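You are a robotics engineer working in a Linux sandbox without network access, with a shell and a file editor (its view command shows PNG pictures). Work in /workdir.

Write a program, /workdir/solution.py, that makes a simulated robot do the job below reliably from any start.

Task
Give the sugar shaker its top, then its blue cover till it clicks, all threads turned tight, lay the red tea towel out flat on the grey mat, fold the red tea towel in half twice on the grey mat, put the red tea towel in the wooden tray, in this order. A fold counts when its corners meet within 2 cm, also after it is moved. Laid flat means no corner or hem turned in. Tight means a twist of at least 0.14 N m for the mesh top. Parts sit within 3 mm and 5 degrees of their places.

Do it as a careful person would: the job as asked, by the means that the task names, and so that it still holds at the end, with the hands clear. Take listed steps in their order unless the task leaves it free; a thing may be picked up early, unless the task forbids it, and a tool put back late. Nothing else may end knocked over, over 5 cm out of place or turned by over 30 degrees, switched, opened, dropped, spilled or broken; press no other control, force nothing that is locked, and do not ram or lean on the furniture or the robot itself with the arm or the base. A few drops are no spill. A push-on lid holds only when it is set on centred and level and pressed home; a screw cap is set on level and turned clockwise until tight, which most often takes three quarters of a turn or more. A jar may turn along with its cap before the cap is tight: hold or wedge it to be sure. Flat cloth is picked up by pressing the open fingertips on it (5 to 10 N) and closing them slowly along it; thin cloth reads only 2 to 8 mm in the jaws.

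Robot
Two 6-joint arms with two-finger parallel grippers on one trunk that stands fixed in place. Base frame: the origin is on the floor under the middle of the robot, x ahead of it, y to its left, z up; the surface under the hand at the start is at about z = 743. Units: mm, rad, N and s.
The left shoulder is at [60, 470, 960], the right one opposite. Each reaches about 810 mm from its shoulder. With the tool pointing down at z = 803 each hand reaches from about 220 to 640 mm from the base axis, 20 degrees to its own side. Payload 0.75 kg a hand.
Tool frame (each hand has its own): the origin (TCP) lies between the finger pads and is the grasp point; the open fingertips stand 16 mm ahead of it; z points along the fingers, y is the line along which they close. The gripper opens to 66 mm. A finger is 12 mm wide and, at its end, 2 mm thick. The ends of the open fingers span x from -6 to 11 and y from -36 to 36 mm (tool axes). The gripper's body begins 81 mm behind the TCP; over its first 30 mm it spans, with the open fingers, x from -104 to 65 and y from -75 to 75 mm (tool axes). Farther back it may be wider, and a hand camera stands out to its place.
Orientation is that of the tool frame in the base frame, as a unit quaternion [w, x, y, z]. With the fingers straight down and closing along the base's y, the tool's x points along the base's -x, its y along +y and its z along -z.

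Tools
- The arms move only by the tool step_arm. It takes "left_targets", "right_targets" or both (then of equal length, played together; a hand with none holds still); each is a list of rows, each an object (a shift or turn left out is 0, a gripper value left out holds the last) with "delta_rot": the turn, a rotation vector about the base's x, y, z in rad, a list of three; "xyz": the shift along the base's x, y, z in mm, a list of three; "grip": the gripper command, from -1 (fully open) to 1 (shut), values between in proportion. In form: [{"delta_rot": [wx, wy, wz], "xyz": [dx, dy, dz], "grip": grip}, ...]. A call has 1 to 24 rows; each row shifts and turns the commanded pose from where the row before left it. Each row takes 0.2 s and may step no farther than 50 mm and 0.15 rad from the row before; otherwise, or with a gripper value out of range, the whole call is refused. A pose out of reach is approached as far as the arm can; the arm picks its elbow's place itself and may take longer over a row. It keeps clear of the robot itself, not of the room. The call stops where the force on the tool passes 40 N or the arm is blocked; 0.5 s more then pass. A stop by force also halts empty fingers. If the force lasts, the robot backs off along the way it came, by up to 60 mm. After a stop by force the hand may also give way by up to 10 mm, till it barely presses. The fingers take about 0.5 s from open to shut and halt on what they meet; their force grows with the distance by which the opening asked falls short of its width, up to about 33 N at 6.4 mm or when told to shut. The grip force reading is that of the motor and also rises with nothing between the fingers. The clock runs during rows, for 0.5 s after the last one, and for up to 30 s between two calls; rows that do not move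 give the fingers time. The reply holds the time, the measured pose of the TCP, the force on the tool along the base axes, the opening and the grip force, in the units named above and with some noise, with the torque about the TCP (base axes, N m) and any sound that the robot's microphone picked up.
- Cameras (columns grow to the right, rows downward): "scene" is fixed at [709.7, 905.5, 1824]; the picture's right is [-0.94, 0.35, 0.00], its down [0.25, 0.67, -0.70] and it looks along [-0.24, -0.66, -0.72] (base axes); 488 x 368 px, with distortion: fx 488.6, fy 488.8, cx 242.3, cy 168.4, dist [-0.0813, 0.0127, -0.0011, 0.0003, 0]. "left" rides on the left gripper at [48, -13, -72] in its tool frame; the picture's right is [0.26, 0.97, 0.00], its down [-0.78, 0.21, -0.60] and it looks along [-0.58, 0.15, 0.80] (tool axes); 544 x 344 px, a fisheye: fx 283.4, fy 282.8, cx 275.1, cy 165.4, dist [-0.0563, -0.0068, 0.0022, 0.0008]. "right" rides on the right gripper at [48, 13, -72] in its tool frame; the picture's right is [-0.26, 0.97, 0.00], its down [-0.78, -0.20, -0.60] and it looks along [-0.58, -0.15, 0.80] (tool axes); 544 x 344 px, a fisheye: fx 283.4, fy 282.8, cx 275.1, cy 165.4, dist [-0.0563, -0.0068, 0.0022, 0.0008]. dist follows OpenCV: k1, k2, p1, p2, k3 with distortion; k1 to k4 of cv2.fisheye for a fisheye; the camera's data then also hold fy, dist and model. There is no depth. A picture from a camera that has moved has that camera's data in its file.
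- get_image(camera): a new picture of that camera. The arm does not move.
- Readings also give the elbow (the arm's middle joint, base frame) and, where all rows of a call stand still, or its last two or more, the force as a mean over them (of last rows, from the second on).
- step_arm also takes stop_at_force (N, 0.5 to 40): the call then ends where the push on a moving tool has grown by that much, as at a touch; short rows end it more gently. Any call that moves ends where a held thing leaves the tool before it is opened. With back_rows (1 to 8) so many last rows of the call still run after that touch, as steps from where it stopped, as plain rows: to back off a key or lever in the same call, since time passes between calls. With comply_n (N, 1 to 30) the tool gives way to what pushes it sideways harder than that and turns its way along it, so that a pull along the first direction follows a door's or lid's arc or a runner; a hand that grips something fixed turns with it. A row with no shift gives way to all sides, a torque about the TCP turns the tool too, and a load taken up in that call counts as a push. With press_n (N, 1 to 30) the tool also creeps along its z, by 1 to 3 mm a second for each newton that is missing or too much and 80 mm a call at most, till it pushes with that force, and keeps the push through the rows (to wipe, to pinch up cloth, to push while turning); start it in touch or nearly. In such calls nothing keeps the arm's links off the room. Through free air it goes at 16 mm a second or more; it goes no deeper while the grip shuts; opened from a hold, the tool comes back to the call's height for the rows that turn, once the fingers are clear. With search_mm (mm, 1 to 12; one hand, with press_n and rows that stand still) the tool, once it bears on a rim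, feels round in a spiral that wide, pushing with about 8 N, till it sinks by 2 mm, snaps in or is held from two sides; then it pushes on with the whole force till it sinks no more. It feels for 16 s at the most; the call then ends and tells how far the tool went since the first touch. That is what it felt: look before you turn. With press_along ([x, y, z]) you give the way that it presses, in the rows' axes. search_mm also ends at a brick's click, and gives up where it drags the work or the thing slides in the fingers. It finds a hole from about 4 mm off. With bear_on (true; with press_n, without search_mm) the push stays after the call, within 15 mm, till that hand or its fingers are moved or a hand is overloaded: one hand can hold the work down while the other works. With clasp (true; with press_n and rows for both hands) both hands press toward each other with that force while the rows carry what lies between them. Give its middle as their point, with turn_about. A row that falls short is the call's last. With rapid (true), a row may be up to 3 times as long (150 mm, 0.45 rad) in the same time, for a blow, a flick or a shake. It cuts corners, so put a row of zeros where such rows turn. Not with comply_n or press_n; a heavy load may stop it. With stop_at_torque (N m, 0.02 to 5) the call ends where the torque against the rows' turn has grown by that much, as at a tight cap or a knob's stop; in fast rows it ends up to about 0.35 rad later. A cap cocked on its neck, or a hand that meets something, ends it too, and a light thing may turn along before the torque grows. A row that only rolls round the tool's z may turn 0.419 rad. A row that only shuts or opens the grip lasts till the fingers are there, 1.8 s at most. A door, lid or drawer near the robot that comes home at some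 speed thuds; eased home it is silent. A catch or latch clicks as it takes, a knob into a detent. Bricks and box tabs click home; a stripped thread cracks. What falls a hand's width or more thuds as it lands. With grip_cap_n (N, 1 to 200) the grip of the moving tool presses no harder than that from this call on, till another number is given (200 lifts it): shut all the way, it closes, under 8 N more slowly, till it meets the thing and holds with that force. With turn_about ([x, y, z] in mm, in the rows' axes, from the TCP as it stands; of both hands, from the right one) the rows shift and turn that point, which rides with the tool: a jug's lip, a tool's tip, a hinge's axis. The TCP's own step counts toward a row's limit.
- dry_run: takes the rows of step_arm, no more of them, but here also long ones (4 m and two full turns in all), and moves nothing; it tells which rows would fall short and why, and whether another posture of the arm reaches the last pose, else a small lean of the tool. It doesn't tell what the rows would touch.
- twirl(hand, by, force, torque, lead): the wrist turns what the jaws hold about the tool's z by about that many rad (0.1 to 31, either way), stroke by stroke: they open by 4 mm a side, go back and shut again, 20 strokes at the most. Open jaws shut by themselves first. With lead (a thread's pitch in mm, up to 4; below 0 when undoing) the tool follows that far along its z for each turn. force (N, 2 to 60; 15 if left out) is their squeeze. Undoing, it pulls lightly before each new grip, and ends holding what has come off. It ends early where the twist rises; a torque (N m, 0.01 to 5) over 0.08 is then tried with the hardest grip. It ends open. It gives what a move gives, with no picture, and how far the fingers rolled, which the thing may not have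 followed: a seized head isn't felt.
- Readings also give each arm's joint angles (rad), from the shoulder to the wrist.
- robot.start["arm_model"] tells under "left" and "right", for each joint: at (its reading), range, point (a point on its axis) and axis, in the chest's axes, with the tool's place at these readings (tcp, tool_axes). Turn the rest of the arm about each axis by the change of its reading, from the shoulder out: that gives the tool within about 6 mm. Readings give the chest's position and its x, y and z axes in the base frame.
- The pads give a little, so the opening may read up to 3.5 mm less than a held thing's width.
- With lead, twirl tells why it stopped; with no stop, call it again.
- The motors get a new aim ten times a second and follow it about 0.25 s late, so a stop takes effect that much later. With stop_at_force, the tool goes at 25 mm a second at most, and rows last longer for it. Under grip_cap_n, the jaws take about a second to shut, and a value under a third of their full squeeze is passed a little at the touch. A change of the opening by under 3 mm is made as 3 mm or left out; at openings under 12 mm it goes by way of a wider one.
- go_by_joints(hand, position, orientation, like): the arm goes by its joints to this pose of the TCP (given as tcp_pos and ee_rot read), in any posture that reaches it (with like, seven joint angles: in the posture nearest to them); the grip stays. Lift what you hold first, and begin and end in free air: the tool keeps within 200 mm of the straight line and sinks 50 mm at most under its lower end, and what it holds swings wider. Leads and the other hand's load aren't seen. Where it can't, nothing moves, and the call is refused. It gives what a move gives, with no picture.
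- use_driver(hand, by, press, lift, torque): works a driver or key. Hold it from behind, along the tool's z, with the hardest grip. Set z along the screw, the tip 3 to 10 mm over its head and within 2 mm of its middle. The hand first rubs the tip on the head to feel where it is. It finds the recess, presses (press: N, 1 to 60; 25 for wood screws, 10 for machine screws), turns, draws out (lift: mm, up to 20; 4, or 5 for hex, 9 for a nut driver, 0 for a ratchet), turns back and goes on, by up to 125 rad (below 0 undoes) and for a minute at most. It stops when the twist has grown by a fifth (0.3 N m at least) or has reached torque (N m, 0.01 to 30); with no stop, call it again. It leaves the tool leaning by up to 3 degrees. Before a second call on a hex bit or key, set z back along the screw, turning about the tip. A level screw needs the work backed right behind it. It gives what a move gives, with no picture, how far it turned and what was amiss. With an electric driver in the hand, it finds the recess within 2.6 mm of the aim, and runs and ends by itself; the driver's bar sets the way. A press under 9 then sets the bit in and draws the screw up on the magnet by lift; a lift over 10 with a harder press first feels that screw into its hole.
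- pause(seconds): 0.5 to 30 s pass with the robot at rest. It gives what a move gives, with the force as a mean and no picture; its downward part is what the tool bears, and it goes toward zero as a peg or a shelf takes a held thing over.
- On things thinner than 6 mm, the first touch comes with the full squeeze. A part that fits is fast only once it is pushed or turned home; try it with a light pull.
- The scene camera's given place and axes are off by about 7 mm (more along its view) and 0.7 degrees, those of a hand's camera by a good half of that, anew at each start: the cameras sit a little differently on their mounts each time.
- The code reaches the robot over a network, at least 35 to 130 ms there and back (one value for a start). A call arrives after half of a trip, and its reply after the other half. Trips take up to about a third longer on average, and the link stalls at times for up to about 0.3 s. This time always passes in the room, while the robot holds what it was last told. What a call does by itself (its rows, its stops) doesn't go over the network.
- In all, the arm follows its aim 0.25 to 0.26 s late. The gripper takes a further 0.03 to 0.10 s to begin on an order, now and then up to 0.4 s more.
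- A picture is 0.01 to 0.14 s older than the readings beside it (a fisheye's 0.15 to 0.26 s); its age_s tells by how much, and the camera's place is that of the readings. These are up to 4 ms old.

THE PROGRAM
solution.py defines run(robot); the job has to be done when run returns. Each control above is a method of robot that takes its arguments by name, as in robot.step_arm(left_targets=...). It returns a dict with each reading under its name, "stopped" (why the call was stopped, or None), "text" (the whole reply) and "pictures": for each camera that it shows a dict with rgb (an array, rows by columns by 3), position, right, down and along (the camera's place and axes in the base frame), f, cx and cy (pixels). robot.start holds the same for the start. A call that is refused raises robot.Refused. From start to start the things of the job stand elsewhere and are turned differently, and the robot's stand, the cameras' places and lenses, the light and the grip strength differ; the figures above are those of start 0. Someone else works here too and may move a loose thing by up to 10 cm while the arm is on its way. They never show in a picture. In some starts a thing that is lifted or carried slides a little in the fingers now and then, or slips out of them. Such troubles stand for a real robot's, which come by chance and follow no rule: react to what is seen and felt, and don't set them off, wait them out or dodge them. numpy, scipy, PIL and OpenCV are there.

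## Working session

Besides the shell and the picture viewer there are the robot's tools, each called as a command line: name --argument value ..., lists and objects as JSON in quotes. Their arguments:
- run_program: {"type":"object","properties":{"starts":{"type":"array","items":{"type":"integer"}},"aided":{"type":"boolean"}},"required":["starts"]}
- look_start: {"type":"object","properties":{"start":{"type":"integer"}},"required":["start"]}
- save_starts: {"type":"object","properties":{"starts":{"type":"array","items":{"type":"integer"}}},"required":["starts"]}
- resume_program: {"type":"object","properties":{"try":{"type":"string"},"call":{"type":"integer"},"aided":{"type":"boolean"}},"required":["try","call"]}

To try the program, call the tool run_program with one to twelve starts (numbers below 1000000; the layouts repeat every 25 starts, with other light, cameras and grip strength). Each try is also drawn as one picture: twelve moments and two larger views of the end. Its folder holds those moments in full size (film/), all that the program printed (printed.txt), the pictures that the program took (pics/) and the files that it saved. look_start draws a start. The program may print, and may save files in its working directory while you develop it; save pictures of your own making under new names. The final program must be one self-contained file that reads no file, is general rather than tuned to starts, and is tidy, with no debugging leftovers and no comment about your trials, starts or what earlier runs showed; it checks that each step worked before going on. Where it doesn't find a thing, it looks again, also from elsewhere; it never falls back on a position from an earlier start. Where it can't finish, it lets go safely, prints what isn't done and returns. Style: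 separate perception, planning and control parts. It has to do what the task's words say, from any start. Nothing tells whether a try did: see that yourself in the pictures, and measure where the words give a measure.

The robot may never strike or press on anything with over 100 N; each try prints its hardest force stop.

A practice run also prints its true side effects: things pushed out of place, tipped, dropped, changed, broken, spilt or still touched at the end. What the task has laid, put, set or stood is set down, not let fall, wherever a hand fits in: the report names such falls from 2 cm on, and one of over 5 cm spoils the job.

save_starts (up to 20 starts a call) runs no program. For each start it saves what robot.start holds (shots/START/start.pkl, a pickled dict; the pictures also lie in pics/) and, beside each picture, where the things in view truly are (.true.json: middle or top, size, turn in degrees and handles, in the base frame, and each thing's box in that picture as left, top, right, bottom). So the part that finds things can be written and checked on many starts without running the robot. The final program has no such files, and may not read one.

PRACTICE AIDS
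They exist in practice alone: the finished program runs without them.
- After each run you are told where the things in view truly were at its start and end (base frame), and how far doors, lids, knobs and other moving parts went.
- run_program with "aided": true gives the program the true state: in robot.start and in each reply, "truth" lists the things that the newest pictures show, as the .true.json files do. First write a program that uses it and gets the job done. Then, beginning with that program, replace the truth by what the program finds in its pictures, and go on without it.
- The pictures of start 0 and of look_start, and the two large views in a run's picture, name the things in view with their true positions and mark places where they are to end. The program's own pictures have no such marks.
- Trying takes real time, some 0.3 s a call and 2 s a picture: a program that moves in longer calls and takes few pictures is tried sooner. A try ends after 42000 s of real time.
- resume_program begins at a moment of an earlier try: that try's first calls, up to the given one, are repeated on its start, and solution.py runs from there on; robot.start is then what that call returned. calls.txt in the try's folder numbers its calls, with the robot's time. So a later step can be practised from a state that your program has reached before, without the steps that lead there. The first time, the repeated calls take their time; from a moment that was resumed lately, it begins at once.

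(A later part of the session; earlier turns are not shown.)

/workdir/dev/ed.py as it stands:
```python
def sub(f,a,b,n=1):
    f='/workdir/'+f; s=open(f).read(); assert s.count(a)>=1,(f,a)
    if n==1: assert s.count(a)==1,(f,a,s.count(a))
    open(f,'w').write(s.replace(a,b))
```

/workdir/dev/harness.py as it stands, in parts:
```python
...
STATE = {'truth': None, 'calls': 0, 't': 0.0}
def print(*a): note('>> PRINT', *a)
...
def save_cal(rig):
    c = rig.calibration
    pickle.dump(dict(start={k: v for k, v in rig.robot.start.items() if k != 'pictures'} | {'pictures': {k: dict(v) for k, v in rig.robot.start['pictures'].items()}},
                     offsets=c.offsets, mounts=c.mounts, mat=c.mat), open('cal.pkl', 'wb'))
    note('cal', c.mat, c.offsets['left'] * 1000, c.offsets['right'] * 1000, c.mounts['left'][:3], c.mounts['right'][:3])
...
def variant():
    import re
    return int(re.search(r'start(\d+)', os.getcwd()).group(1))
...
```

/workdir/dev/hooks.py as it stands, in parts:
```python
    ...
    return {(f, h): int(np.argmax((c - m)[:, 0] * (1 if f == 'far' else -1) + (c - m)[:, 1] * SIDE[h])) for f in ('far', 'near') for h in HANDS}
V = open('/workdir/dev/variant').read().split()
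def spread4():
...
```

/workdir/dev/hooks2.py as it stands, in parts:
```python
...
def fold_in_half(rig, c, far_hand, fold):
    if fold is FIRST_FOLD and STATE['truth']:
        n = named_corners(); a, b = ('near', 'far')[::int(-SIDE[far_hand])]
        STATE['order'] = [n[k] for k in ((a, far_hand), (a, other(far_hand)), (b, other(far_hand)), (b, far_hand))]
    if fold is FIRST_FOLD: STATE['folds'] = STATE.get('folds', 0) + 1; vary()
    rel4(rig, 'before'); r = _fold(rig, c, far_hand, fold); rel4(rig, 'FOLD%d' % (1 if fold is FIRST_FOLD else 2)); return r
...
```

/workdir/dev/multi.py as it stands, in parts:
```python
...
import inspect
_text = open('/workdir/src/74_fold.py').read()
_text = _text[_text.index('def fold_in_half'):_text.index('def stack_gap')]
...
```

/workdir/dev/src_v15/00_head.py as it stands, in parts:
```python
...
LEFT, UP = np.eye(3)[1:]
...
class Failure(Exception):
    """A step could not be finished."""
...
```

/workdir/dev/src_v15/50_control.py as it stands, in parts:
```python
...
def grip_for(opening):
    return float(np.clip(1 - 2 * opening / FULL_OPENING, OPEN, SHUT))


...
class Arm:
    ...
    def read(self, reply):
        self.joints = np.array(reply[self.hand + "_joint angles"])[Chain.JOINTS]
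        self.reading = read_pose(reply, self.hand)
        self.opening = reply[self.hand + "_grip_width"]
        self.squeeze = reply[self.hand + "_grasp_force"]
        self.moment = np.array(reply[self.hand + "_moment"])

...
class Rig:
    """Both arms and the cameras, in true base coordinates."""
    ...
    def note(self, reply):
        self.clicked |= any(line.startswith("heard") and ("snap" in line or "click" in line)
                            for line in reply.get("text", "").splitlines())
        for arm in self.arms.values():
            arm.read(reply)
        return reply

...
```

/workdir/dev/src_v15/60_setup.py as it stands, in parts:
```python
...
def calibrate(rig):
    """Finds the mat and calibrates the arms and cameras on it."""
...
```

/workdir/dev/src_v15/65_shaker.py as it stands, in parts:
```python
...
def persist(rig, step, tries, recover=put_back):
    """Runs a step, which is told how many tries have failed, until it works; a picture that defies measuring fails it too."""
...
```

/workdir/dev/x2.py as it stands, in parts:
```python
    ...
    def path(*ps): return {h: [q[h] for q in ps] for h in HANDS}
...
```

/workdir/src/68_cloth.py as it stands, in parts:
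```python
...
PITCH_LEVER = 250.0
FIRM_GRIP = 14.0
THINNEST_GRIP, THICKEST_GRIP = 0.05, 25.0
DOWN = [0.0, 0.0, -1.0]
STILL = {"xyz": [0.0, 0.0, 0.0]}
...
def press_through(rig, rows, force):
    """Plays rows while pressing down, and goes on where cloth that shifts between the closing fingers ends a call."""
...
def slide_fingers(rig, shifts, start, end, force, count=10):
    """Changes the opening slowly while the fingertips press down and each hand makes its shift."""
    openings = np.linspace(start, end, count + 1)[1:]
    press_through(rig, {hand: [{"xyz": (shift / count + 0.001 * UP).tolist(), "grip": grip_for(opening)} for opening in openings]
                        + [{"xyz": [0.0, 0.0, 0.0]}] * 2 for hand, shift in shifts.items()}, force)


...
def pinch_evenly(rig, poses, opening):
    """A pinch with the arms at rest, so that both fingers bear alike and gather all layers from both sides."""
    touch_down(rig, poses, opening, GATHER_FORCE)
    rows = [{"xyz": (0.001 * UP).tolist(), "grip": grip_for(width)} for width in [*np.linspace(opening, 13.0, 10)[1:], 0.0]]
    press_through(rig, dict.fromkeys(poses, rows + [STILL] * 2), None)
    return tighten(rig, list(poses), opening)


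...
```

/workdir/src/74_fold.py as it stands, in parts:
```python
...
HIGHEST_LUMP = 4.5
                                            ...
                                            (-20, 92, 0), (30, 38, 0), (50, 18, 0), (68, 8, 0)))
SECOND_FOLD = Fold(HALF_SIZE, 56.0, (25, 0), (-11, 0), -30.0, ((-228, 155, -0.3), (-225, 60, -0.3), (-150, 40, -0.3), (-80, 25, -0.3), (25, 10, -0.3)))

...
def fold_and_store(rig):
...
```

```bash
cd /workdir && grep -h ">>\|^.*look" runs/113_start254/log.txt | cut -c1-150 | grep -v "look.*scene" | sed 's/can \[.*//'; grep -h "step_arm" runs/113_start254/log.txt | awk '{split($1,a,"["); if (a[2]>=15 && a[2]<=24) print}' | cut -c1-420;
```

```text
[3 319s] look 0 left survey 
[4 319s] look 1 right survey 
[6 321s] look 2 left survey 
[7 321s] look 3 right survey 
[7 321s] >> SURVEY  [1, 2, 2, 2] [[205.0, 205.0], [281.0, 284.0]] TRUE [[299, 84, 750], [301, -201, 745], [304, -202, 744], [296, 83, 746]] [286, 3, 2
[8 321s] >> REL before [299, 85, 750] [[-3, -1, -4], [5, -287, -6], [2, -286, -5]] s 287.1 [(65.9, 0), (65.7, 0)]
[15 332s] >> LP left w58.0 tilt -0.005 drift [ 0. -2.  4.] right w57.8 tilt 0.000 drift [-1. -1.  1.]
[17 337s] >> LP left w4.0 tilt -0.006 drift [ 1. -2.  5.] right w3.1 tilt 0.001 drift [-1.  0.  1.]
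[17 337s] >> EVEN True right [494. -56. 745.] lean 0.10 left [326. -59. 745.] lean 0.45
[19 338s] look 5 left pinched 
[20 338s] look 6 right pinched 
[20 338s] >> REL pinched [298, 63, 749] [[-2, 1, -3], [3, -243, -5], [1, -245, -3]] s 246.0 [(4.0, 31), (3.1, 30)]
[25 352s] >> LAID 3.2/3.1
[29 364s] >> REL FOLD2 [342, 90, 744] [[-11, -3, 0], [-22, -6, 2], [-21, -3, 3]] s 22.9 [(16.4, 0), (16.0, 0)]
[33 370s] look 8 right survey 
[35 371s] look 9 right survey 
[35 371s] >> SURVEY  [2, 2, -3, 1] [[122.0, 146.0], [209.0, 211.0]] TRUE [[342, 89, 744], [321, 86, 747], [320, 83, 746], [331, 86, 744]] [21, 3, 12, 
[37 376s] look 10 left inspect_packet 
[37 376s] >> < stacked_tips GAP 2 true 22.9
[37 376s] >> < lump_height 4.2
[39 380s] >> < inspect_packet 
[43 385s] look 12 right find_tray 
[45 387s] look 13 right find_tray 
[45 387s] >> < find_tray [ 409. -474.] -2 true [ 410.  -474.4] -2
[56 408s] look 14 right shovel 
[56 408s] >> < shovel_corner w3.2 TRUE [[342, 89, 744], [323, 83, 748], [321, 83, 747], [331, 86, 744]] [20, 2, 11, 11] top 767.0 open 0.25 spread 22.
[65 424s] look 15 right TRAY 
[65 424s] >> REL TRAY [485, -434, 746] [[-5, 8, 0], [-10, 13, 3], [-9, 13, 4]] s 16.7 [(65.9, 0), (36.2, 0)]
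[65 424s] >> < put_in_tray None
[67 426s] look 16 right find_tray 
[69 429s] look 17 right find_tray 
[69 429s] >> < find_tray [ 409. -474.] -2 true [ 410.  -474.4] -2
[71 432s] look 18 right survey 
[73 433s] look 19 right survey 
[73 433s] >> SURVEY  [7, 1, 3, 2] [[199.0, 241.0], [141.0, 136.0]] TRUE [[485, -434, 746], [476, -421, 750], [475, -421, 749], [480, -426, 746]] [16, 
[75 436s] look 20 right inspect_packet 
[75 436s] >> < stacked_tips GAP 17 true 16.7
[75 436s] >> < lump_height 2.1
[75 436s] >> < inspect_packet 
[75 436s] >> < check_tray DONE
[15 332s]    . step_arm {'press_n': 8.0, 'press_along': [0.0, 0.0, -1.0]} [3, 3] 5.5s l p[323.1, -63.0, 764.9] F[1.3, -4.8, 8.5] M[0.09, 0.04, 0.15] w58.0 g0.1 r p[497.9, -53.5, 762.6] F[-8.9, -9.0, 8.9] M[0.14, 0.03, 0.03] w57.8 g0.1 
[16 336s]    . step_arm  [12, 12] 18.1s l p[323.3, -63.3, 765.3] F[-1.9, 1.9, 4.0] M[-0.22, 0.08, -0.06] w11.9 g2.4 r p[497.6, -51.6, 762.8] F[-2.7, -2.5, 4.0] M[0.05, -0.09, -0.03] w11.3 g1.9 stopped in row 9 (left hand): the held thing left the tool; the commanded pose is now the measured one STOP:stopped in row 9 (left hand): the held thing left the tool; the commanded pose is now the measured one
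[17 337s]    . step_arm  [3, 3] 10.4s l p[323.5, -63.4, 765.8] F[-1.1, -0.6, 3.7] M[-0.01, -0.02, -0.01] w4.0 g31.2 r p[497.5, -51.7, 762.8] F[-4.2, -3.0, 3.1] M[0.09, -0.1, 0.03] w3.1 g31.0 
[21 344s]    . step_arm  [24, 24] 21.5s l p[201.7, 56.0, 920.3] F[-3.9, 4.5, -0.6] M[-0.05, -0.14, 0.1] w2.9 g30.8 r p[201.3, -106.9, 925.7] F[4.7, 7.2, -0.9] M[-0.16, 0.06, 0.13] w2.9 g30.9 
[22 347s]    . step_arm  [14, 14] 12.7s l p[347.5, 55.7, 783.7] F[-5.1, 3.9, 1.1] M[-0.07, -0.08, 0.14] w2.9 g31.5 r p[346.6, -114.5, 785.7] F[-7.5, -5.5, 1.8] M[0.14, -0.1, -0.05] w2.9 g31.0 
[23 350s]    . step_arm  [9, 9] 10.6s l p[450.9, 58.8, 769.7] F[-9.2, 5.7, 7.1] M[-0.08, 0.04, 0.07] w3.2 g31.3 r p[452.5, -110.2, 767.1] F[-11.6, -7.7, 3.2] M[0.17, -0.05, -0.02] w3.1 g31.0 
[24 351s]    . step_arm  [3] 4.5s l p[454.9, 58.2, 767.9] F[-9.4, 5.5, 8.0] M[-0.06, 0.14, 0.05] w3.2 g30.9 
```

```bash
cd /workdir && python3 - <<'EOF'
import sys; sys.path.insert(0,'dev')
from ed import sub
f='src/68_cloth.py'
sub(f,'''    openings = np.linspace(start, end, count + 1)[1:]
''','''    openings = [opening if opening > FINEST_OPENING else 0.0 for opening in np.linspace(start, end, count + 1)[1:]]
''')
sub(f,'FIRM_GRIP = 14.0\n','FIRM_GRIP = 14.0\nFINEST_OPENING = 12.5\n')
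sub(f,'''    rows = [{"xyz": (0.001 * UP).tolist(), "grip": grip_for(width)} for width in [*np.linspace(opening, 13.0, 10)[1:], 0.0]]
    press_through(rig, dict.fromkeys(poses, rows + [STILL] * 2), None)
''','''    slide_fingers(rig, dict.fromkeys(poses, np.zeros(3)), opening, 0.0, None, round(opening / 4.5))
''')
sub('src/74_fold.py','56.0, (25, 0), (-11, 0)','56.0, (25, 4), (-11, 4)')
EOF
cat > dev/x10.py <<'EOF'
LIMIT = 760
WIDEST_STACK = 22; HIGHEST_LUMP = 9
WAY1 = [FIRST_FOLD.way, ((-228,215,-0.3), (-225,110,-0.3), (-150,70,-0.3), (-60,40,-0.3), (68,10,-0.3))]
def vary():
    global FIRST_FOLD, SECOND_FOLD
    a, b = (variant() + STATE['folds']) % 2, (variant() // 2) % 2
    FIRST_FOLD = FIRST_FOLD._replace(way=WAY1[a]); SECOND_FOLD = SECOND_FOLD._replace(near=((20, 26)[b], 4)); note('>> VARY', f'{a}{b}')
def again(rig):
    fold_and_store(rig)
    if STATE['t'] < 480: raise Failure('again')
def experiment(robot):
    rig = Rig(robot); calibrate(rig); save_cal(rig)
    persist(rig, lambda count: again(rig), 12, put_towel_down)
EOF
python3 - <<'EOF'
import sys; sys.path.insert(0,'/workdir/dev')
from ed import sub
sub('/workdir/dev/hooks2.py',"STATE.get('folds', 0) + 1; vary()","STATE.get('folds', 0) + 1; vary(); fold = FIRST_FOLD")
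EOF
dev/build.sh hooks hooks2 x10; cd dev; python3 v70.py
```

```text
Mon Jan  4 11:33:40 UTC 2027
(443, -60) 1 (0, 0) right [0.4, 0.05]
(443, -60) 1 (12, 12) right [0.55, 0.25]
(443, -60) 1 (12, -12) right [0.4, 0.1]
(443, -60) 1 (-12, -12) right [0.25, 0.0]
(443, -60) 2 (0, 0) right [0.1, 0.5] j5 2.5
(443, -60) 2 (12, 12) right [0.2, 0.5] j5 2.5
(443, -60) 2 (12, -12) right [0.1, 0.5] j5 2.5
(443, -60) 2 (-12, -12) right [0.0, 0.45] j5 2.5
(443, 40) 1 (0, 0) left [0.4, 0.05] j5 2.6 j5 2.6 j5 2.6 j5 2.5
(443, 40) 1 (12, 12) left [0.4, 0.15] j5 2.6 j5 2.6 j5 2.6 j5 2.5
(443, 40) 1 (12, -12) left [0.55, 0.25] j5 2.6 j5 2.6 j5 2.6 j5 2.5
(443, 40) 1 (-12, -12) left [0.4, 0.05] j5 2.6 j5 2.6 j5 2.6 j5 2.5
(443, 40) 2 (0, 0) right [0.1, 0.5] j5 2.5
(443, 40) 2 (12, 12) right [0.2, 0.5] j5 2.5
(443, 40) 2 (12, -12) right [0.1, 0.5] j5 2.5
(443, 40) 2 (-12, -12) right [0.0, 0.45] j5 2.5
(493, -110) 1 (0, 0) right DRAW [0.4, 0.05] l[542 751]:0.15 l[567 821]:0.25
(493, -110) 1 (12, 12) right DRAW [0.4, 0.05] l[542 751]:0.15 l[567 821]:0.25
(493, -110) 1 (12, -12) right DRAW [0.4, 0.05] l[542 751]:0.15 l[567 821]:0.25
(493, -110) 1 (-12, -12) right DRAW [0.4, 0.05] l[542 751]:0.15 l[567 821]:0.25
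(493, -110) 2 (0, 0) right [0.35, 0.65] r[499 753]:0.15 r[524 823]:0.25
(493, -110) 2 (12, 12) right DRAW [0.2, 0.5] r[499 753]:0.15 r[524 823]:0.25
(493, -110) 2 (12, -12) right DRAW [0.2, 0.5] r[499 753]:0.15 r[524 823]:0.25
(493, -110) 2 (-12, -12) right [0.2, 0.5] r[499 753]:0.15 r[524 823]:0.25Traceback (most recent call last):
  File "<stdin>", line 3, in <module>
  File "/workdir/dev/ed.py", line 2, in sub
    f='/workdir/'+f; s=open(f).read(); assert s.count(a)>=1,(f,a)
                       ~~~~^^^
FileNotFoundError: [Errno 2] No such file or directory: '/workdir//workdir/dev/hooks2.py'
```

```bash
cd /workdir && python3 - <<'EOF'
import sys; sys.path.insert(0,'/workdir/dev')
from ed import sub
sub('dev/hooks2.py',"STATE.get('folds', 0) + 1; vary()","STATE.get('folds', 0) + 1; vary(); fold = FIRST_FOLD")
sub('src/74_fold.py','(25, 10, -0.3)','(12, 10, -0.3)')
EOF
dev/build.sh hooks hooks2 x10
```

```text
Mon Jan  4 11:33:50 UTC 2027
```

run_program --starts '[275,276,277,278,279,280,281,282,283,284,285,286]' --aided true

```text
start 275: the program ran to its end; ended at 761 s after 457 calls; force stops 0; side effects: red towel is still touched; picture: runs/114_start275/film.png
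truly, at the start (base frame, mm): shaker can middle [610.0, -385.0, 781.0], turned -101.0 degrees; mesh top middle [704.0, -456.0, 750.0], turned -82.0 degrees; blue cover middle [725.0, 242.0, 746.0], turned -55.0 degrees; red tea towel middle [428.0, 341.0, 762.0], its own corners [[390.0, 316.0, 742.0], [424.0, 228.0, 741.0], [496.0, 242.0, 770.0], [512.0, 443.0, 741.0]], 26% lying open; grey mat top [443.0, -60.0, 743.0], turned -90.0 degrees; linen tray top [399.0, -454.0, 745.0], turned -86.0 degrees; wooden tray middle [399.0, -454.0, 752.0], turned -86.0 degrees
truly, at the end (base frame, mm): shaker can middle [610.0, -385.0, 781.0], turned -101.0 degrees; mesh top middle [704.0, -456.0, 750.0], turned -82.0 degrees; blue cover middle [725.0, 242.0, 746.0], turned -55.0 degrees; red tea towel middle [373.0, 2.0, 1073.0], its own corners [[329.0, -10.0, 840.0], [356.0, -62.0, 952.0], [402.0, 13.0, 1322.0], [415.0, -63.0, 1064.0]], 8% lying open; grey mat top [443.0, -60.0, 743.0], turned -90.0 degrees; linen tray top [399.0, -454.0, 745.0], turned -86.0 degrees; wooden tray middle [399.0, -454.0, 752.0], turned -86.0 degrees
EXC KeyboardInterrupt('time')

start 276: the program ran to its end; ended at 764 s after 453 calls; force stops 1, the hardest at 52 N; side effects: red towel is still touched; picture: runs/114_start276/film.png
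truly, at the start (base frame, mm): shaker can middle [684.0, -273.0, 781.0], turned -67.0 degrees; mesh top middle [651.0, -395.0, 750.0], turned -125.0 degrees; blue cover middle [712.0, 243.0, 746.0], turned -71.0 degrees; red tea towel middle [428.0, 441.0, 762.0], its own corners [[390.0, 416.0, 742.0], [424.0, 328.0, 741.0], [496.0, 342.0, 770.0], [512.0, 543.0, 741.0]], 26% lying open; grey mat top [443.0, 40.0, 743.0], turned -90.0 degrees; linen tray top [411.0, -356.0, 745.0], turned -89.0 degrees; tea towel middle [68.0, 1048.0, 913.0], its own corners [[-46.0, 881.0, 911.0], [-41.0, 883.0, 913.0], [-43.0, 890.0, 914.0], [-42.0, 894.0, 916.0]], 26% lying open; wooden tray middle [411.0, -356.0, 752.0], turned -89.0 degrees
truly, at the end (base frame, mm): shaker can middle [684.0, -273.0, 781.0], turned -67.0 degrees; mesh top middle [651.0, -395.0, 750.0], turned -125.0 degrees; blue cover middle [712.0, 243.0, 746.0], turned -71.0 degrees; red tea towel middle [395.0, -64.0, 747.0], its own corners [[283.0, -137.0, 745.0], [300.0, 61.0, 749.0], [298.0, 56.0, 744.0], [294.0, -190.0, 744.0]], 44% lying open; grey mat top [443.0, 40.0, 743.0], turned -90.0 degrees; linen tray top [411.0, -356.0, 745.0], turned -89.0 degrees; wooden tray middle [411.0, -356.0, 752.0], turned -89.0 degrees
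EXC KeyboardInterrupt('time')

start 277: the program ran to its end; ended at 761 s after 438 calls; force stops 0; side effects: red towel is still touched; picture: runs/114_start277/film.png
truly, at the start (base frame, mm): shaker can middle [715.0, -313.0, 781.0], turned -80.0 degrees; mesh top middle [632.0, -450.0, 750.0], turned -73.0 degrees; blue cover middle [704.0, 202.0, 746.0], turned -128.0 degrees; red tea towel middle [428.0, 341.0, 762.0], its own corners [[390.0, 315.0, 742.0], [424.0, 227.0, 741.0], [496.0, 242.0, 770.0], [512.0, 443.0, 741.0]], 26% lying open; grey mat top [443.0, -60.0, 743.0], turned -90.0 degrees; linen tray top [414.0, -475.0, 745.0], turned -89.0 degrees; tea towel middle [68.0, 948.0, 913.0], its own corners [[-46.0, 781.0, 911.0], [-41.0, 783.0, 913.0], [-42.0, 790.0, 914.0], [-42.0, 794.0, 916.0]], 26% lying open; wooden tray middle [414.0, -475.0, 752.0], turned -89.0 degrees
truly, at the end (base frame, mm): shaker can middle [715.0, -313.0, 781.0], turned -80.0 degrees; mesh top middle [632.0, -450.0, 750.0], turned -73.0 degrees; blue cover middle [704.0, 202.0, 746.0], turned -128.0 degrees; red tea towel middle [410.0, -50.0, 746.0], its own corners [[309.0, 69.0, 745.0], [314.0, -175.0, 746.0], [313.0, -176.0, 744.0], [309.0, 68.0, 744.0]], 45% lying open; grey mat top [443.0, -60.0, 743.0], turned -90.0 degrees; linen tray top [414.0, -475.0, 745.0], turned -89.0 degrees; wooden tray middle [414.0, -475.0, 752.0], turned -89.0 degrees
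EXC KeyboardInterrupt('time')

start 278: the program ran to its end; ended at 762 s after 443 calls; force stops 0; side effects: red towel is still touched; picture: runs/114_start278/film.png
truly, at the start (base frame, mm): shaker can middle [628.0, -389.0, 781.0], turned -90.0 degrees; mesh top middle [660.0, -480.0, 750.0], turned -121.0 degrees; blue cover middle [703.0, 241.0, 746.0], turned -70.0 degrees; red tea towel middle [428.0, 341.0, 762.0], its own corners [[390.0, 315.0, 742.0], [424.0, 227.0, 741.0], [496.0, 242.0, 770.0], [512.0, 443.0, 741.0]], 26% lying open; grey mat top [443.0, -60.0, 743.0], turned -90.0 degrees; linen tray top [422.0, -446.0, 745.0], turned -89.0 degrees; wooden tray middle [422.0, -446.0, 752.0], turned -89.0 degrees
truly, at the end (base frame, mm): shaker can middle [628.0, -389.0, 781.0], turned -90.0 degrees; mesh top middle [660.0, -480.0, 750.0], turned -121.0 degrees; blue cover middle [703.0, 241.0, 746.0], turned -70.0 degrees; red tea towel middle [383.0, 3.0, 1065.0], its own corners [[378.0, 49.0, 1069.0], [401.0, 22.0, 1320.0], [441.0, 24.0, 926.0], [353.0, -37.0, 828.0]], 14% lying open; grey mat top [443.0, -60.0, 743.0], turned -90.0 degrees; linen tray top [422.0, -446.0, 745.0], turned -89.0 degrees; wooden tray middle [422.0, -446.0, 752.0], turned -89.0 degrees
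EXC KeyboardInterrupt('time')

start 279: the program ran to its end; ended at 763 s after 457 calls; force stops 0; side effects: red towel is still touched; picture: runs/114_start279/film.png
truly, at the start (base frame, mm): shaker can middle [657.0, -384.0, 781.0], turned -100.0 degrees; mesh top middle [618.0, -460.0, 750.0], turned -96.0 degrees; blue cover middle [580.0, 264.0, 746.0], turned -94.0 degrees; red tea towel middle [428.0, 341.0, 762.0], its own corners [[390.0, 315.0, 742.0], [424.0, 227.0, 741.0], [496.0, 242.0, 770.0], [512.0, 443.0, 741.0]], 26% lying open; grey mat top [443.0, -60.0, 743.0], turned -90.0 degrees; linen tray top [414.0, -473.0, 745.0], turned -92.0 degrees; tea towel middle [68.0, 948.0, 913.0], its own corners [[-46.0, 781.0, 911.0], [-41.0, 783.0, 913.0], [-42.0, 790.0, 914.0], [-42.0, 794.0, 916.0]], 26% lying open; wooden tray middle [414.0, -473.0, 752.0], turned -92.0 degrees
truly, at the end (base frame, mm): shaker can middle [657.0, -384.0, 781.0], turned -100.0 degrees; mesh top middle [618.0, -460.0, 750.0], turned -96.0 degrees; blue cover middle [580.0, 264.0, 746.0], turned -94.0 degrees; red tea towel middle [379.0, -7.0, 748.0], its own corners [[333.0, 108.0, 748.0], [320.0, 86.0, 744.0], [323.0, 91.0, 746.0], [320.0, 90.0, 758.0]], 27% lying open; grey mat top [443.0, -60.0, 743.0], turned -90.0 degrees; linen tray top [414.0, -473.0, 745.0], turned -92.0 degrees; wooden tray middle [414.0, -473.0, 752.0], turned -92.0 degrees
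EXC KeyboardInterrupt('time')

start 280: the program ran to its end; ended at 761 s after 474 calls; force stops 0; side effects: red towel is still touched; picture: runs/114_start280/film.png
truly, at the start (base frame, mm): shaker can middle [658.0, -365.0, 781.0], turned -97.0 degrees; mesh top middle [626.0, -484.0, 750.0], turned -113.0 degrees; blue cover middle [661.0, 194.0, 746.0], turned -85.0 degrees; red tea towel middle [428.0, 341.0, 762.0], its own corners [[390.0, 315.0, 742.0], [424.0, 227.0, 741.0], [496.0, 242.0, 770.0], [512.0, 443.0, 741.0]], 26% lying open; grey mat top [443.0, -60.0, 743.0], turned -90.0 degrees; linen tray top [414.0, -457.0, 745.0], turned -94.0 degrees; wooden tray middle [414.0, -457.0, 752.0], turned -94.0 degrees
truly, at the end (base frame, mm): shaker can middle [658.0, -365.0, 781.0], turned -97.0 degrees; mesh top middle [626.0, -484.0, 750.0], turned -113.0 degrees; blue cover middle [661.0, 194.0, 746.0], turned -85.0 degrees; red tea towel middle [391.0, 0.0, 1032.0], its own corners [[406.0, 160.0, 1075.0], [343.0, 146.0, 982.0], [389.0, -171.0, 1083.0], [386.0, -112.0, 883.0]], 22% lying open; grey mat top [443.0, -60.0, 743.0], turned -90.0 degrees; linen tray top [414.0, -457.0, 745.0], turned -94.0 degrees
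EXC KeyboardInterrupt('time')

start 281: the program ran to its end; ended at 762 s after 479 calls; force stops 0; side effects: red towel on the floor; picture: runs/114_start281/film.png
truly, at the start (base frame, mm): shaker can middle [650.0, -357.0, 781.0], turned -68.0 degrees; mesh top middle [637.0, -458.0, 750.0], turned -71.0 degrees; blue cover middle [563.0, 267.0, 746.0], turned -122.0 degrees; red tea towel middle [428.0, 341.0, 762.0], its own corners [[390.0, 315.0, 742.0], [424.0, 227.0, 741.0], [496.0, 242.0, 770.0], [512.0, 443.0, 741.0]], 26% lying open; grey mat top [443.0, -60.0, 743.0], turned -90.0 degrees; linen tray top [409.0, -456.0, 745.0], turned -93.0 degrees; wooden tray middle [409.0, -456.0, 752.0], turned -93.0 degrees
truly, at the end (base frame, mm): shaker can middle [650.0, -357.0, 781.0], turned -68.0 degrees; mesh top middle [637.0, -458.0, 750.0], turned -71.0 degrees; blue cover middle [563.0, 267.0, 746.0], turned -122.0 degrees; red tea towel middle [347.0, 597.0, 22.0], its own corners [[424.0, 594.0, 33.0], [328.0, 684.0, 23.0], [351.0, 616.0, 1.0], [207.0, 570.0, 1.0]], 17% lying open; grey mat top [443.0, -60.0, 743.0], turned -90.0 degrees; linen tray top [409.0, -456.0, 745.0], turned -93.0 degrees; wooden tray middle [409.0, -456.0, 752.0], turned -93.0 degrees
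EXC KeyboardInterrupt('time')

start 282: the program ran to its end; ended at 743 s after 433 calls; force stops 0; side effects: none; picture: runs/114_start282/film.png
truly, at the start (base frame, mm): shaker can middle [717.0, -346.0, 781.0], turned -123.0 degrees; mesh top middle [654.0, -431.0, 750.0], turned -84.0 degrees; blue cover middle [570.0, 299.0, 746.0], turned -76.0 degrees; red tea towel middle [428.0, 341.0, 762.0], its own corners [[390.0, 315.0, 742.0], [424.0, 227.0, 741.0], [496.0, 242.0, 770.0], [512.0, 443.0, 741.0]], 26% lying open; grey mat top [443.0, -60.0, 743.0], turned -90.0 degrees; linen tray top [402.0, -469.0, 745.0], turned -86.0 degrees; wooden tray middle [402.0, -469.0, 752.0], turned -86.0 degrees; tea towel middle [68.0, 948.0, 913.0], its own corners [[-46.0, 781.0, 911.0], [-41.0, 783.0, 913.0], [-42.0, 790.0, 914.0], [-42.0, 794.0, 916.0]], 26% lying open
truly, at the end (base frame, mm): shaker can middle [717.0, -346.0, 781.0], turned -123.0 degrees; mesh top middle [654.0, -431.0, 750.0], turned -84.0 degrees; blue cover middle [570.0, 299.0, 746.0], turned -76.0 degrees; red tea towel middle [388.0, -479.0, 755.0], its own corners [[506.0, -439.0, 748.0], [511.0, -439.0, 746.0], [443.0, -402.0, 746.0], [352.0, -368.0, 747.0]], 30% lying open; grey mat top [443.0, -60.0, 743.0], turned -90.0 degrees; linen tray top [402.0, -469.0, 745.0], turned -86.0 degrees; wooden tray middle [402.0, -469.0, 752.0], turned -86.0 degrees

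start 283: the program ran to its end; ended at 761 s after 457 calls; force stops 0; side effects: red towel is still touched; picture: runs/114_start283/film.png
truly, at the start (base frame, mm): shaker can middle [701.0, -293.0, 781.0], turned -64.0 degrees; mesh top middle [611.0, -383.0, 750.0], turned -90.0 degrees; blue cover middle [599.0, 270.0, 746.0], turned -71.0 degrees; red tea towel middle [428.0, 341.0, 762.0], its own corners [[390.0, 316.0, 742.0], [424.0, 228.0, 741.0], [496.0, 242.0, 770.0], [512.0, 443.0, 741.0]], 26% lying open; grey mat top [443.0, -60.0, 743.0], turned -90.0 degrees; linen tray top [403.0, -449.0, 745.0], turned -90.0 degrees; wooden tray middle [403.0, -449.0, 752.0], turned -90.0 degrees
truly, at the end (base frame, mm): shaker can middle [701.0, -293.0, 781.0], turned -64.0 degrees; mesh top middle [611.0, -383.0, 750.0], turned -90.0 degrees; blue cover middle [599.0, 270.0, 746.0], turned -71.0 degrees; red tea towel middle [411.0, 19.0, 1238.0], its own corners [[464.0, 71.0, 1115.0], [336.0, 26.0, 1239.0], [385.0, 25.0, 1167.0], [355.0, 46.0, 1193.0]], 11% lying open; grey mat top [443.0, -60.0, 743.0], turned -90.0 degrees; linen tray top [403.0, -449.0, 745.0], turned -90.0 degrees
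EXC KeyboardInterrupt('time')

start 284: the program ran to its end; ended at 760 s after 437 calls; force stops 0; side effects: red towel is still touched; picture: runs/114_start284/film.png
truly, at the start (base frame, mm): shaker can middle [617.0, -393.0, 781.0], turned -74.0 degrees; mesh top middle [701.0, -419.0, 750.0], turned -77.0 degrees; blue cover middle [665.0, 281.0, 746.0], turned -110.0 degrees; red tea towel middle [428.0, 341.0, 762.0], its own corners [[390.0, 316.0, 742.0], [424.0, 228.0, 741.0], [496.0, 242.0, 770.0], [512.0, 443.0, 741.0]], 26% lying open; grey mat top [443.0, -60.0, 743.0], turned -90.0 degrees; linen tray top [403.0, -433.0, 745.0], turned -90.0 degrees; tea towel middle [68.0, 948.0, 913.0], its own corners [[-46.0, 781.0, 911.0], [-41.0, 783.0, 913.0], [-42.0, 790.0, 914.0], [-42.0, 794.0, 916.0]], 26% lying open
truly, at the end (base frame, mm): shaker can middle [617.0, -393.0, 781.0], turned -74.0 degrees; mesh top middle [701.0, -419.0, 750.0], turned -77.0 degrees; blue cover middle [665.0, 281.0, 746.0], turned -110.0 degrees; red tea towel middle [377.0, -8.0, 1072.0], its own corners [[378.0, -65.0, 1042.0], [417.0, -23.0, 1304.0], [433.0, -13.0, 948.0], [327.0, -20.0, 846.0]], 14% lying open; grey mat top [443.0, -60.0, 743.0], turned -90.0 degrees; linen tray top [403.0, -433.0, 745.0], turned -90.0 degrees; wooden tray middle [403.0, -433.0, 752.0], turned -90.0 degrees
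EXC KeyboardInterrupt('time')

start 285: the program ran to its end; ended at 761 s after 439 calls; force stops 0; side effects: none; picture: runs/114_start285/film.png
truly, at the start (base frame, mm): shaker can middle [690.0, -367.0, 781.0], turned -113.0 degrees; mesh top middle [706.0, -465.0, 750.0], turned -90.0 degrees; blue cover middle [607.0, 295.0, 746.0], turned -61.0 degrees; red tea towel middle [428.0, 341.0, 762.0], its own corners [[390.0, 316.0, 742.0], [424.0, 228.0, 741.0], [496.0, 242.0, 770.0], [512.0, 443.0, 741.0]], 26% lying open; grey mat top [443.0, -60.0, 743.0], turned -90.0 degrees; linen tray top [409.0, -473.0, 745.0], turned -100.0 degrees; wooden tray middle [409.0, -473.0, 752.0], turned -100.0 degrees
truly, at the end (base frame, mm): shaker can middle [690.0, -367.0, 781.0], turned -113.0 degrees; mesh top middle [706.0, -465.0, 750.0], turned -90.0 degrees; blue cover middle [607.0, 295.0, 746.0], turned -61.0 degrees; red tea towel middle [435.0, -70.0, 746.0], its own corners [[282.0, 123.0, 744.0], [563.0, 142.0, 747.0], [540.0, -236.0, 744.0], [335.0, -287.0, 744.0]], 89% lying open; grey mat top [443.0, -60.0, 743.0], turned -90.0 degrees; linen tray top [409.0, -473.0, 745.0], turned -100.0 degrees; wooden tray middle [409.0, -473.0, 752.0], turned -100.0 degrees
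EXC KeyboardInterrupt('time')

start 286: the program ran to its end; ended at 760 s after 461 calls; force stops 0; side effects: red towel is still touched; picture: runs/114_start286/film.png
truly, at the start (base frame, mm): shaker can middle [625.0, -351.0, 781.0], turned -95.0 degrees; mesh top middle [605.0, -514.0, 750.0], turned -123.0 degrees; blue cover middle [568.0, 251.0, 746.0], turned -97.0 degrees; red tea towel middle [428.0, 341.0, 762.0], its own corners [[390.0, 315.0, 742.0], [424.0, 227.0, 741.0], [496.0, 242.0, 770.0], [512.0, 443.0, 741.0]], 26% lying open; grey mat top [443.0, -60.0, 743.0], turned -90.0 degrees; linen tray top [408.0, -452.0, 745.0], turned -91.0 degrees; wooden tray middle [408.0, -452.0, 752.0], turned -91.0 degrees
truly, at the end (base frame, mm): shaker can middle [625.0, -351.0, 781.0], turned -95.0 degrees; mesh top middle [605.0, -514.0, 750.0], turned -123.0 degrees; blue cover middle [568.0, 251.0, 746.0], turned -97.0 degrees; red tea towel middle [354.0, -68.0, 748.0], its own corners [[311.0, 44.0, 746.0], [311.0, 63.0, 744.0], [213.0, -98.0, 751.0], [232.0, -81.0, 752.0]], 37% lying open; grey mat top [443.0, -60.0, 743.0], turned -90.0 degrees; linen tray top [408.0, -452.0, 745.0], turned -91.0 degrees; wooden tray middle [408.0, -452.0, 752.0], turned -91.0 degrees
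EXC KeyboardInterrupt('time')
```

```bash
cd /workdir && python3 dev/bstat.py 114; grep -h ">>" runs/114_start281/log.txt | cut -c1-210 | tail -32
```

```text
t275:218 352s V01 w2.5/2.1 >2.5/2.1 F1 L[4,5] R[7,6] g16 g5 w2.1/2.9 >2.1/2.9 | F [-86,-147],[-77,-194],[-2,-2] S209 g4 l1.4 | T [-138,-2],[-196,-184],[-172,-62] S271 X(packet:square) X(_towel:open) 
t276:158 252s V10 w2.5/2.2 >2.5/2.2 F1 L[0,1] R[2,-5] g3 g8 w2.2/1.9 >2.2/1.6 | F [114,-195],[38,-252],[-3,-1] S255 g5 l0.5 | T [-54,-210],[-133,-170],[-4,-2] S217 X(packet:square) 
t276:416 690s V00 w2.2/2.5 >1.9/2.2 F1 L[-1,-5] R[4,-8] g5 g10 
t277:232 391s V00 DRAW w2.4/2.4 >2.4/2.4 F1 L[-28,-27] R[5,-27] g39 g13 w3.8/1.8 >3.8/1.4 | F [3,10],[4,11],[27,12] S30 g23 X(packet:meet) 
t277:400 685s V10 w2.1/2.1 >2.4/2.1 F1 L[3,-1] R[1,-3] g2 g6 
t278:113 182s V11 w2.2/2.1 >2.2/2.1 F1 L[2,-2] R[3,-5] g8 g13 w7.9/3.0 >4.6/3.1 | F [-12,-2],[-21,-5],[-12,-6] S30 X(packet:square) 
t278:305 528s V01 DRAW w2.5/2.4 >2.5/2.3 F1 L[2,-6] R[8,-6] g4 g12 w7.3/3.3 >3.9/3.5 | F [-3,-2],[-4,-1],[15,14] S25 g40 X(packet:meet) 
t279:186 303s V01 w2.4/2.4 >2.4/2.2 F1 L[10,9] R[31,22] g18 g3 w2.2/1.6 >2.2/1.5 | F [48,-137],[-99,-229],[0,6] S255 g8 l0.7 | T [-84,-127],[-160,-39],[5,2] S170 X(packet:square) 
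t279:415 681s V11 w2.4/2.1 >2.2/2.1 F1 L[2,-4] R[7,-2] g2 g13 w3.3/1.9 >3.4/1.8 
t280:115 171s V10 w2.3/2.3 >2.3/2.3 F1 L[0,9] R[-2,1] g8 g8 w2.6/8.9 >2.6/3.3 | F [-93,-155],[-91,-161],[-5,-3] S185 X(packet:square) X(_towel:open) X(_towel:open) 
t281:150 226s V00 w2.3/2.3 >2.3/2.7 F1 L[8,6] R[6,0] g11 g6 w2.3/3.0 >2.7/3.4 | F [-90,-172],[-90,-156],[0,5] S198 g8 l0.7 | T [-154,70],[-143,70],[10,-4] S179 X(packet:square) 
t281:337 554s V10 w2.3/2.7 >2.3/2.7 F1 L[1,-1] R[6,-3] g8 g10 w4.6/3.4 >4.6/3.0 | F [-14,-15],[-21,-12],[-42,-2] S54 X(packet:sight) 
X(_towel:open) X(_towel:open) 
t282:340 562s V11 w2.7/2.3 >2.3/2.3 F1 L[3,2] R[0,4] g6 g2 w2.3/4.3 >2.3/4.3 | F [-26,-82],[-76,-172],[-1,-9] S188 g12 l1.0 | T [-68,37],[-159,70],[-5,0] S174 g10 l2.3 DONE 
t283:148 233s V01 w2.6/2.6 >2.6/2.6 F1 L[2,-1] R[12,-3] g2 g2 w3.6/4.2 >3.2/4.2 | F [-3,-2],[-12,-8],[-8,-2] S15 g10 l3.0 | T [-8,-1],[-28,0],[-25,0] S28 g41 X(packet:meet) 
t283:376 610s V11 w2.4/2.2 >2.4/2.0 F1 L[-1,3] R[1,-2] g5 g8 w2.4/3.1 >2.2/3.6 | F [-95,-139],[-80,-188],[-6,3] S205 X(packet:square) 
t284:134 205s V10 w2.3/2.6 >2.3/2.6 F1 L[-2,3] R[-1,-1] g4 g2 w2.3/3.4 >2.1/3.4 | F [-53,-97],[-92,-127],[-11,-7] S157 g43 X(packet:meet) 
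t284:320 538s V00 w2.1/2.3 >2.1/2.3 F1 L[1,-5] R[16,-6] g2 g21 w3.4/3.4 >2.3/3.4 | F [-5,15],[-12,14],[8,27] S28 g25 X(packet:meet) 
t285:112 173s V00 w2.5/2.6 >2.5/2.5 F1 L[3,-2] R[3,-4] g6 g15 w4.5/3.2 >4.7/3.8 | F [-6,-8],[-12,-2],[-1,13] S22 X(packet:square) 
t285:282 474s V10 w2.3/2.3 >2.9/2.3 F1 L[2,0] R[8,1] g6 g4 w8.8/3.5 >3.9/3.8 | F [-17,-9],[-18,-3],[7,21] S38 g41 X(packet:meet) 
t286:153 244s V11 w2.5/2.5 >2.2/2.5 F1 L[-3,0] R[1,-1] g3 g5 w7.3/3.6 >5.3/3.9 | F [-9,0],[-11,-4],[-13,-1] S15 g2 l1.2 | T [-3,6],[-9,8],[-9,5] S13 g7 l0.8 DONE 
t286:359 594s V01 w2.5/2.0 >2.5/1.7 F1 L[5,7] R[-4,4] g11 g10 w2.2/8.7 >2.0/3.4 | F [-108,-165],[-84,-142],[3,-12] S197 X(packet:square) 
[344 570s] >> LP left w2.3 tilt -0.002 drift [2. 0. 2.] right w4.6 tilt 0.004 drift [2. 2. 4.]
[345 581s] >> EVEN True right [562. -59. 745.] lean 0.50 left [308. -43. 745.] lean 0.20
[348 582s] >> REL pinched [285, -226, 745] [[16, 370, -1], [299, 359, 7], [285, -16, -1]] s 470.4 [(2.3, 33), (2.7, 14)]
[352 596s] >> LAID 2.3/2.7
[356 602s] >> REL FOLD1 [300, 91, 747] [[1, -1, -3], [6, -288, -3], [0, -285, -1]] s 288.0 [(16.3, 0), (15.6, 0)]
[362 606s] >> SURVEY  [1, 3, 4, 4] [[203.0, 205.0], [281.0, 282.0]] TRUE [[301, 89, 744], [306, -197, 744], [300, -194, 746], [300, 90, 747]] [287, 7, 285, 3] top 753.0 open 0.52 spread 288.0
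[362 606s] >> < stacked_tips GAP 8 true 288.0
[362 606s] >> < stacked_tips GAP 10 true 288.0
[362 606s] >> < inspect_half 
[363 606s] >> REL before [300, 91, 747] [[1, -1, -3], [6, -288, -3], [0, -285, -1]] s 288.0 [(66.1, 0), (66.1, 0)]
[368 615s] >> LP left w55.9 tilt -0.005 drift [ 1. -1.  4.] right w55.9 tilt 0.004 drift [1. 1. 2.]
[369 624s] >> LP left w4.6 tilt 0.002 drift [3. 0. 4.] right w5.3 tilt 0.003 drift [ 1. -0.  2.]
[370 625s] >> EVEN True right [496. -51. 745.] lean 0.15 left [324. -57. 745.] lean 0.45
[373 626s] >> REL pinched [301, 69, 748] [[1, 0, -4], [1, -243, -4], [-9, -228, -2]] s 243.0 [(4.6, 33), (3.4, 33)]
[377 638s] >> LAID 4.6/3.0
[381 649s] >> REL FOLD2 [373, 299, 760] [[-14, -15, -15], [-21, -12, -14], [-42, -2, 29]] s 53.7 [(15.6, 0), (16.3, 0)]
[387 657s] >> < inspect_packet FAILED the red towel is not in sight
[387 657s] >> PRINT Setback: the red towel is not in sight
[397 676s] >> < put_towel_down 
[405 682s] >> PRINT Setback: the red towel was not found
[409 689s] >> < put_towel_down 
[417 695s] >> PRINT Setback: the red towel was not found
[421 702s] >> < put_towel_down 
[429 708s] >> PRINT Setback: the red towel was not found
[433 714s] >> < put_towel_down 
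[441 720s] >> PRINT Setback: the red towel was not found
[445 727s] >> < put_towel_down 
[453 733s] >> PRINT Setback: the red towel was not found
[457 740s] >> < put_towel_down 
[465 746s] >> PRINT Setback: the red towel was not found
[469 753s] >> < put_towel_down 
[477 759s] >> PRINT Setback: the red towel was not found
```

```bash
cd /workdir && cat > dev/lp2.py <<'EOF'
import sys,glob,re
import numpy as np
def rel(l):
    m=re.search(r'(\[[^\[\]]*\]) (\[\[.*\]\]) s',l.split('REL')[1]); a=np.array(eval(m[1])); return np.r_[[a],a+np.array(eval(m[2]))]
for d in sorted(sum((glob.glob(f'/workdir/runs/{r}_*') for r in sys.argv[1:]),[])):
    L=open(d+'/log.txt').read().split('\n'); 
    for i,l in enumerate(L):
        if 'VARY' in l: v=l.split()[-1]
        if 'REL before' in l and float(l.split(' s ')[1].split()[0])<350:
            b=rel(l); out=[]
            for m in L[i+1:]:
                if 'step_arm' in m and ' l p[' in m:
                    g=re.search(r' l p(\[.*?\]) F(\[.*?\]) M(\[.*?\]) w(\S+) g(\S+)',m)
                    if 'press_n' in m or out: out.append(f"z{eval(g[1])[2]-760:.1f} F{eval(g[2])[2]:.0f} w{g[4]}")
                if '>> LP' in m: out.append('t'+m.split('tilt ')[1].split()[0].replace('0.0',''))
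                if 'REL pinched' in m:
                    p=rel(m); print(d[-3:],(p-b)[:,1],'off',(b[1]-b[0])[:2],(b[2]-b[3])[:2],'|',' '.join(out)); break
EOF
python3 dev/lp2.py 109 110 111 112 113 114
```

```text
254 [-25 -22  21  18] off [-3 -1] [ 3 -1] | z4.8 F8 w56.0 t-04 z5.6 F13 w4.9 t-13
254 [-20 -19  20  19] off [-3 -1] [ 3 -1] | z5.1 F11 w56.0 t-04 z5.1 F11 w5.2 t-05 z5.7 F4 w3.8
254 [-22 -20  21  20] off [-3 -1] [ 3 -1] | z5.2 F6 w56.0 t-02 z5.6 F10 w3.8 t-02
254 [-49 -20  23  32] off [-3 -1] [ 3 -1] | z5.2 F7 w63.0 t-05 z5.6 F10 w4.3 t-06 z6.4 F2 w3.4
254 [-22 -20  22  19] off [-3 -1] [ 3 -1] | z4.9 F8 w58.0 t-05 z5.3 F4 w11.9 z5.8 F4 w4.0 t-06
275 [-24 -14  -1  14] off [4 5] [7 6] | z2.2 F8 w56.0 t-06 z2.2 F8 w2.7 t-11 z2.3 F8 w2.1
276 [-23  -6   1  18] off [0 1] [ 2 -5] | z9.0 F8 w55.5 t-02 z8.8 F10 w4.3 t05 z8.8 F8 w2.2
277 [-16  -9  29  30] off [-28 -27] [  5 -27] | z4.3 F11 w56.0 t-07 z4.1 F11 w5.2 t02 z3.9 F10 w3.8
278 [-24 -23  21  33] off [ 2 -2] [ 3 -5] | z1.6 F7 w56.0 t-06 z1.5 F9 w7.9 t-04
278 [-24 -21  24  36] off [ 2 -6] [ 8 -6] | z1.4 F9 w56.0 t-04 z1.5 F10 w7.8 t-02
279 [-19  -4   9  16] off [10  9] [31 22] | z5.1 F7 w55.9 t-02 z4.9 F12 w4.6 t01 z5.1 F4 w2.2
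279 [-21 -20  31  40] off [ 2 -4] [ 7 -2] | z5.1 F7 w55.9 t-02 z5.1 F9 w6.0 t-00 z5.2 F3 w3.3
280 [-18  -2   3  17] off [0 9] [-2  1] | z5.8 F10 w55.8 t-02 z5.6 F10 w3.0 t-01 z5.8 F4 w2.6
281 [-17  -3   1  15] off [8 6] [6 0] | z5.8 F9 w55.9 t-03 z5.7 F8 w3.8 t-01 z6.3 F2 w2.3
281 [-22 -21  23  35] off [ 1 -1] [ 6 -3] | z5.5 F8 w55.9 t-05 z5.4 F13 w4.6 t02
282 [-24  -4   2  16] off [3 2] [0 4] | z1.9 F8 w56.2 t-06 z1.8 F10 w6.2 t-05 z1.7 F11 w2.3
283 [-25 -25  17  15] off [ 2 -1] [12 -3] | z0.6 F11 w55.9 t-06 z1.1 F10 w3.6 t-06
283 [-22  -5   2  11] off [-1  3] [ 1 -2] | z0.0 F10 w55.9 t-07 z0.4 F3 w29.1 z1.3 F4 w4.1 t-01 z0.7 F0 w2.4
284 [-22  -7  17  18] off [-2  3] [-1 -1] | z1.1 F11 w56.2 t-06 z1.1 F10 w6.0 t03 z1.4 F2 w2.3
284 [-26 -21  21  33] off [ 1 -5] [16 -6] | z1.2 F10 w55.9 t-03 z1.2 F8 w3.4 t-07
285 [-27 -25  19  26] off [ 3 -2] [ 3 -4] | z2.3 F10 w56.0 t-06 z2.4 F9 w4.5 t-02
285 [-24 -22  17  22] off [2 0] [8 1] | z2.1 F9 w56.0 t-04 z3.0 F11 w8.8 t-10
286 [-20 -19  24  24] off [-3  0] [ 1 -1] | z-1.1 F8 w55.7 t-01 z-0.9 F12 w7.3 t-01
286 [-23  -5  -1  18] off [5 7] [-4  4] | z-1.4 F8 w56.0 t-03 z-1.3 F10 w6.2 t-00 z-1.5 F8 w2.5 z-1.5 F8 w2.2
```

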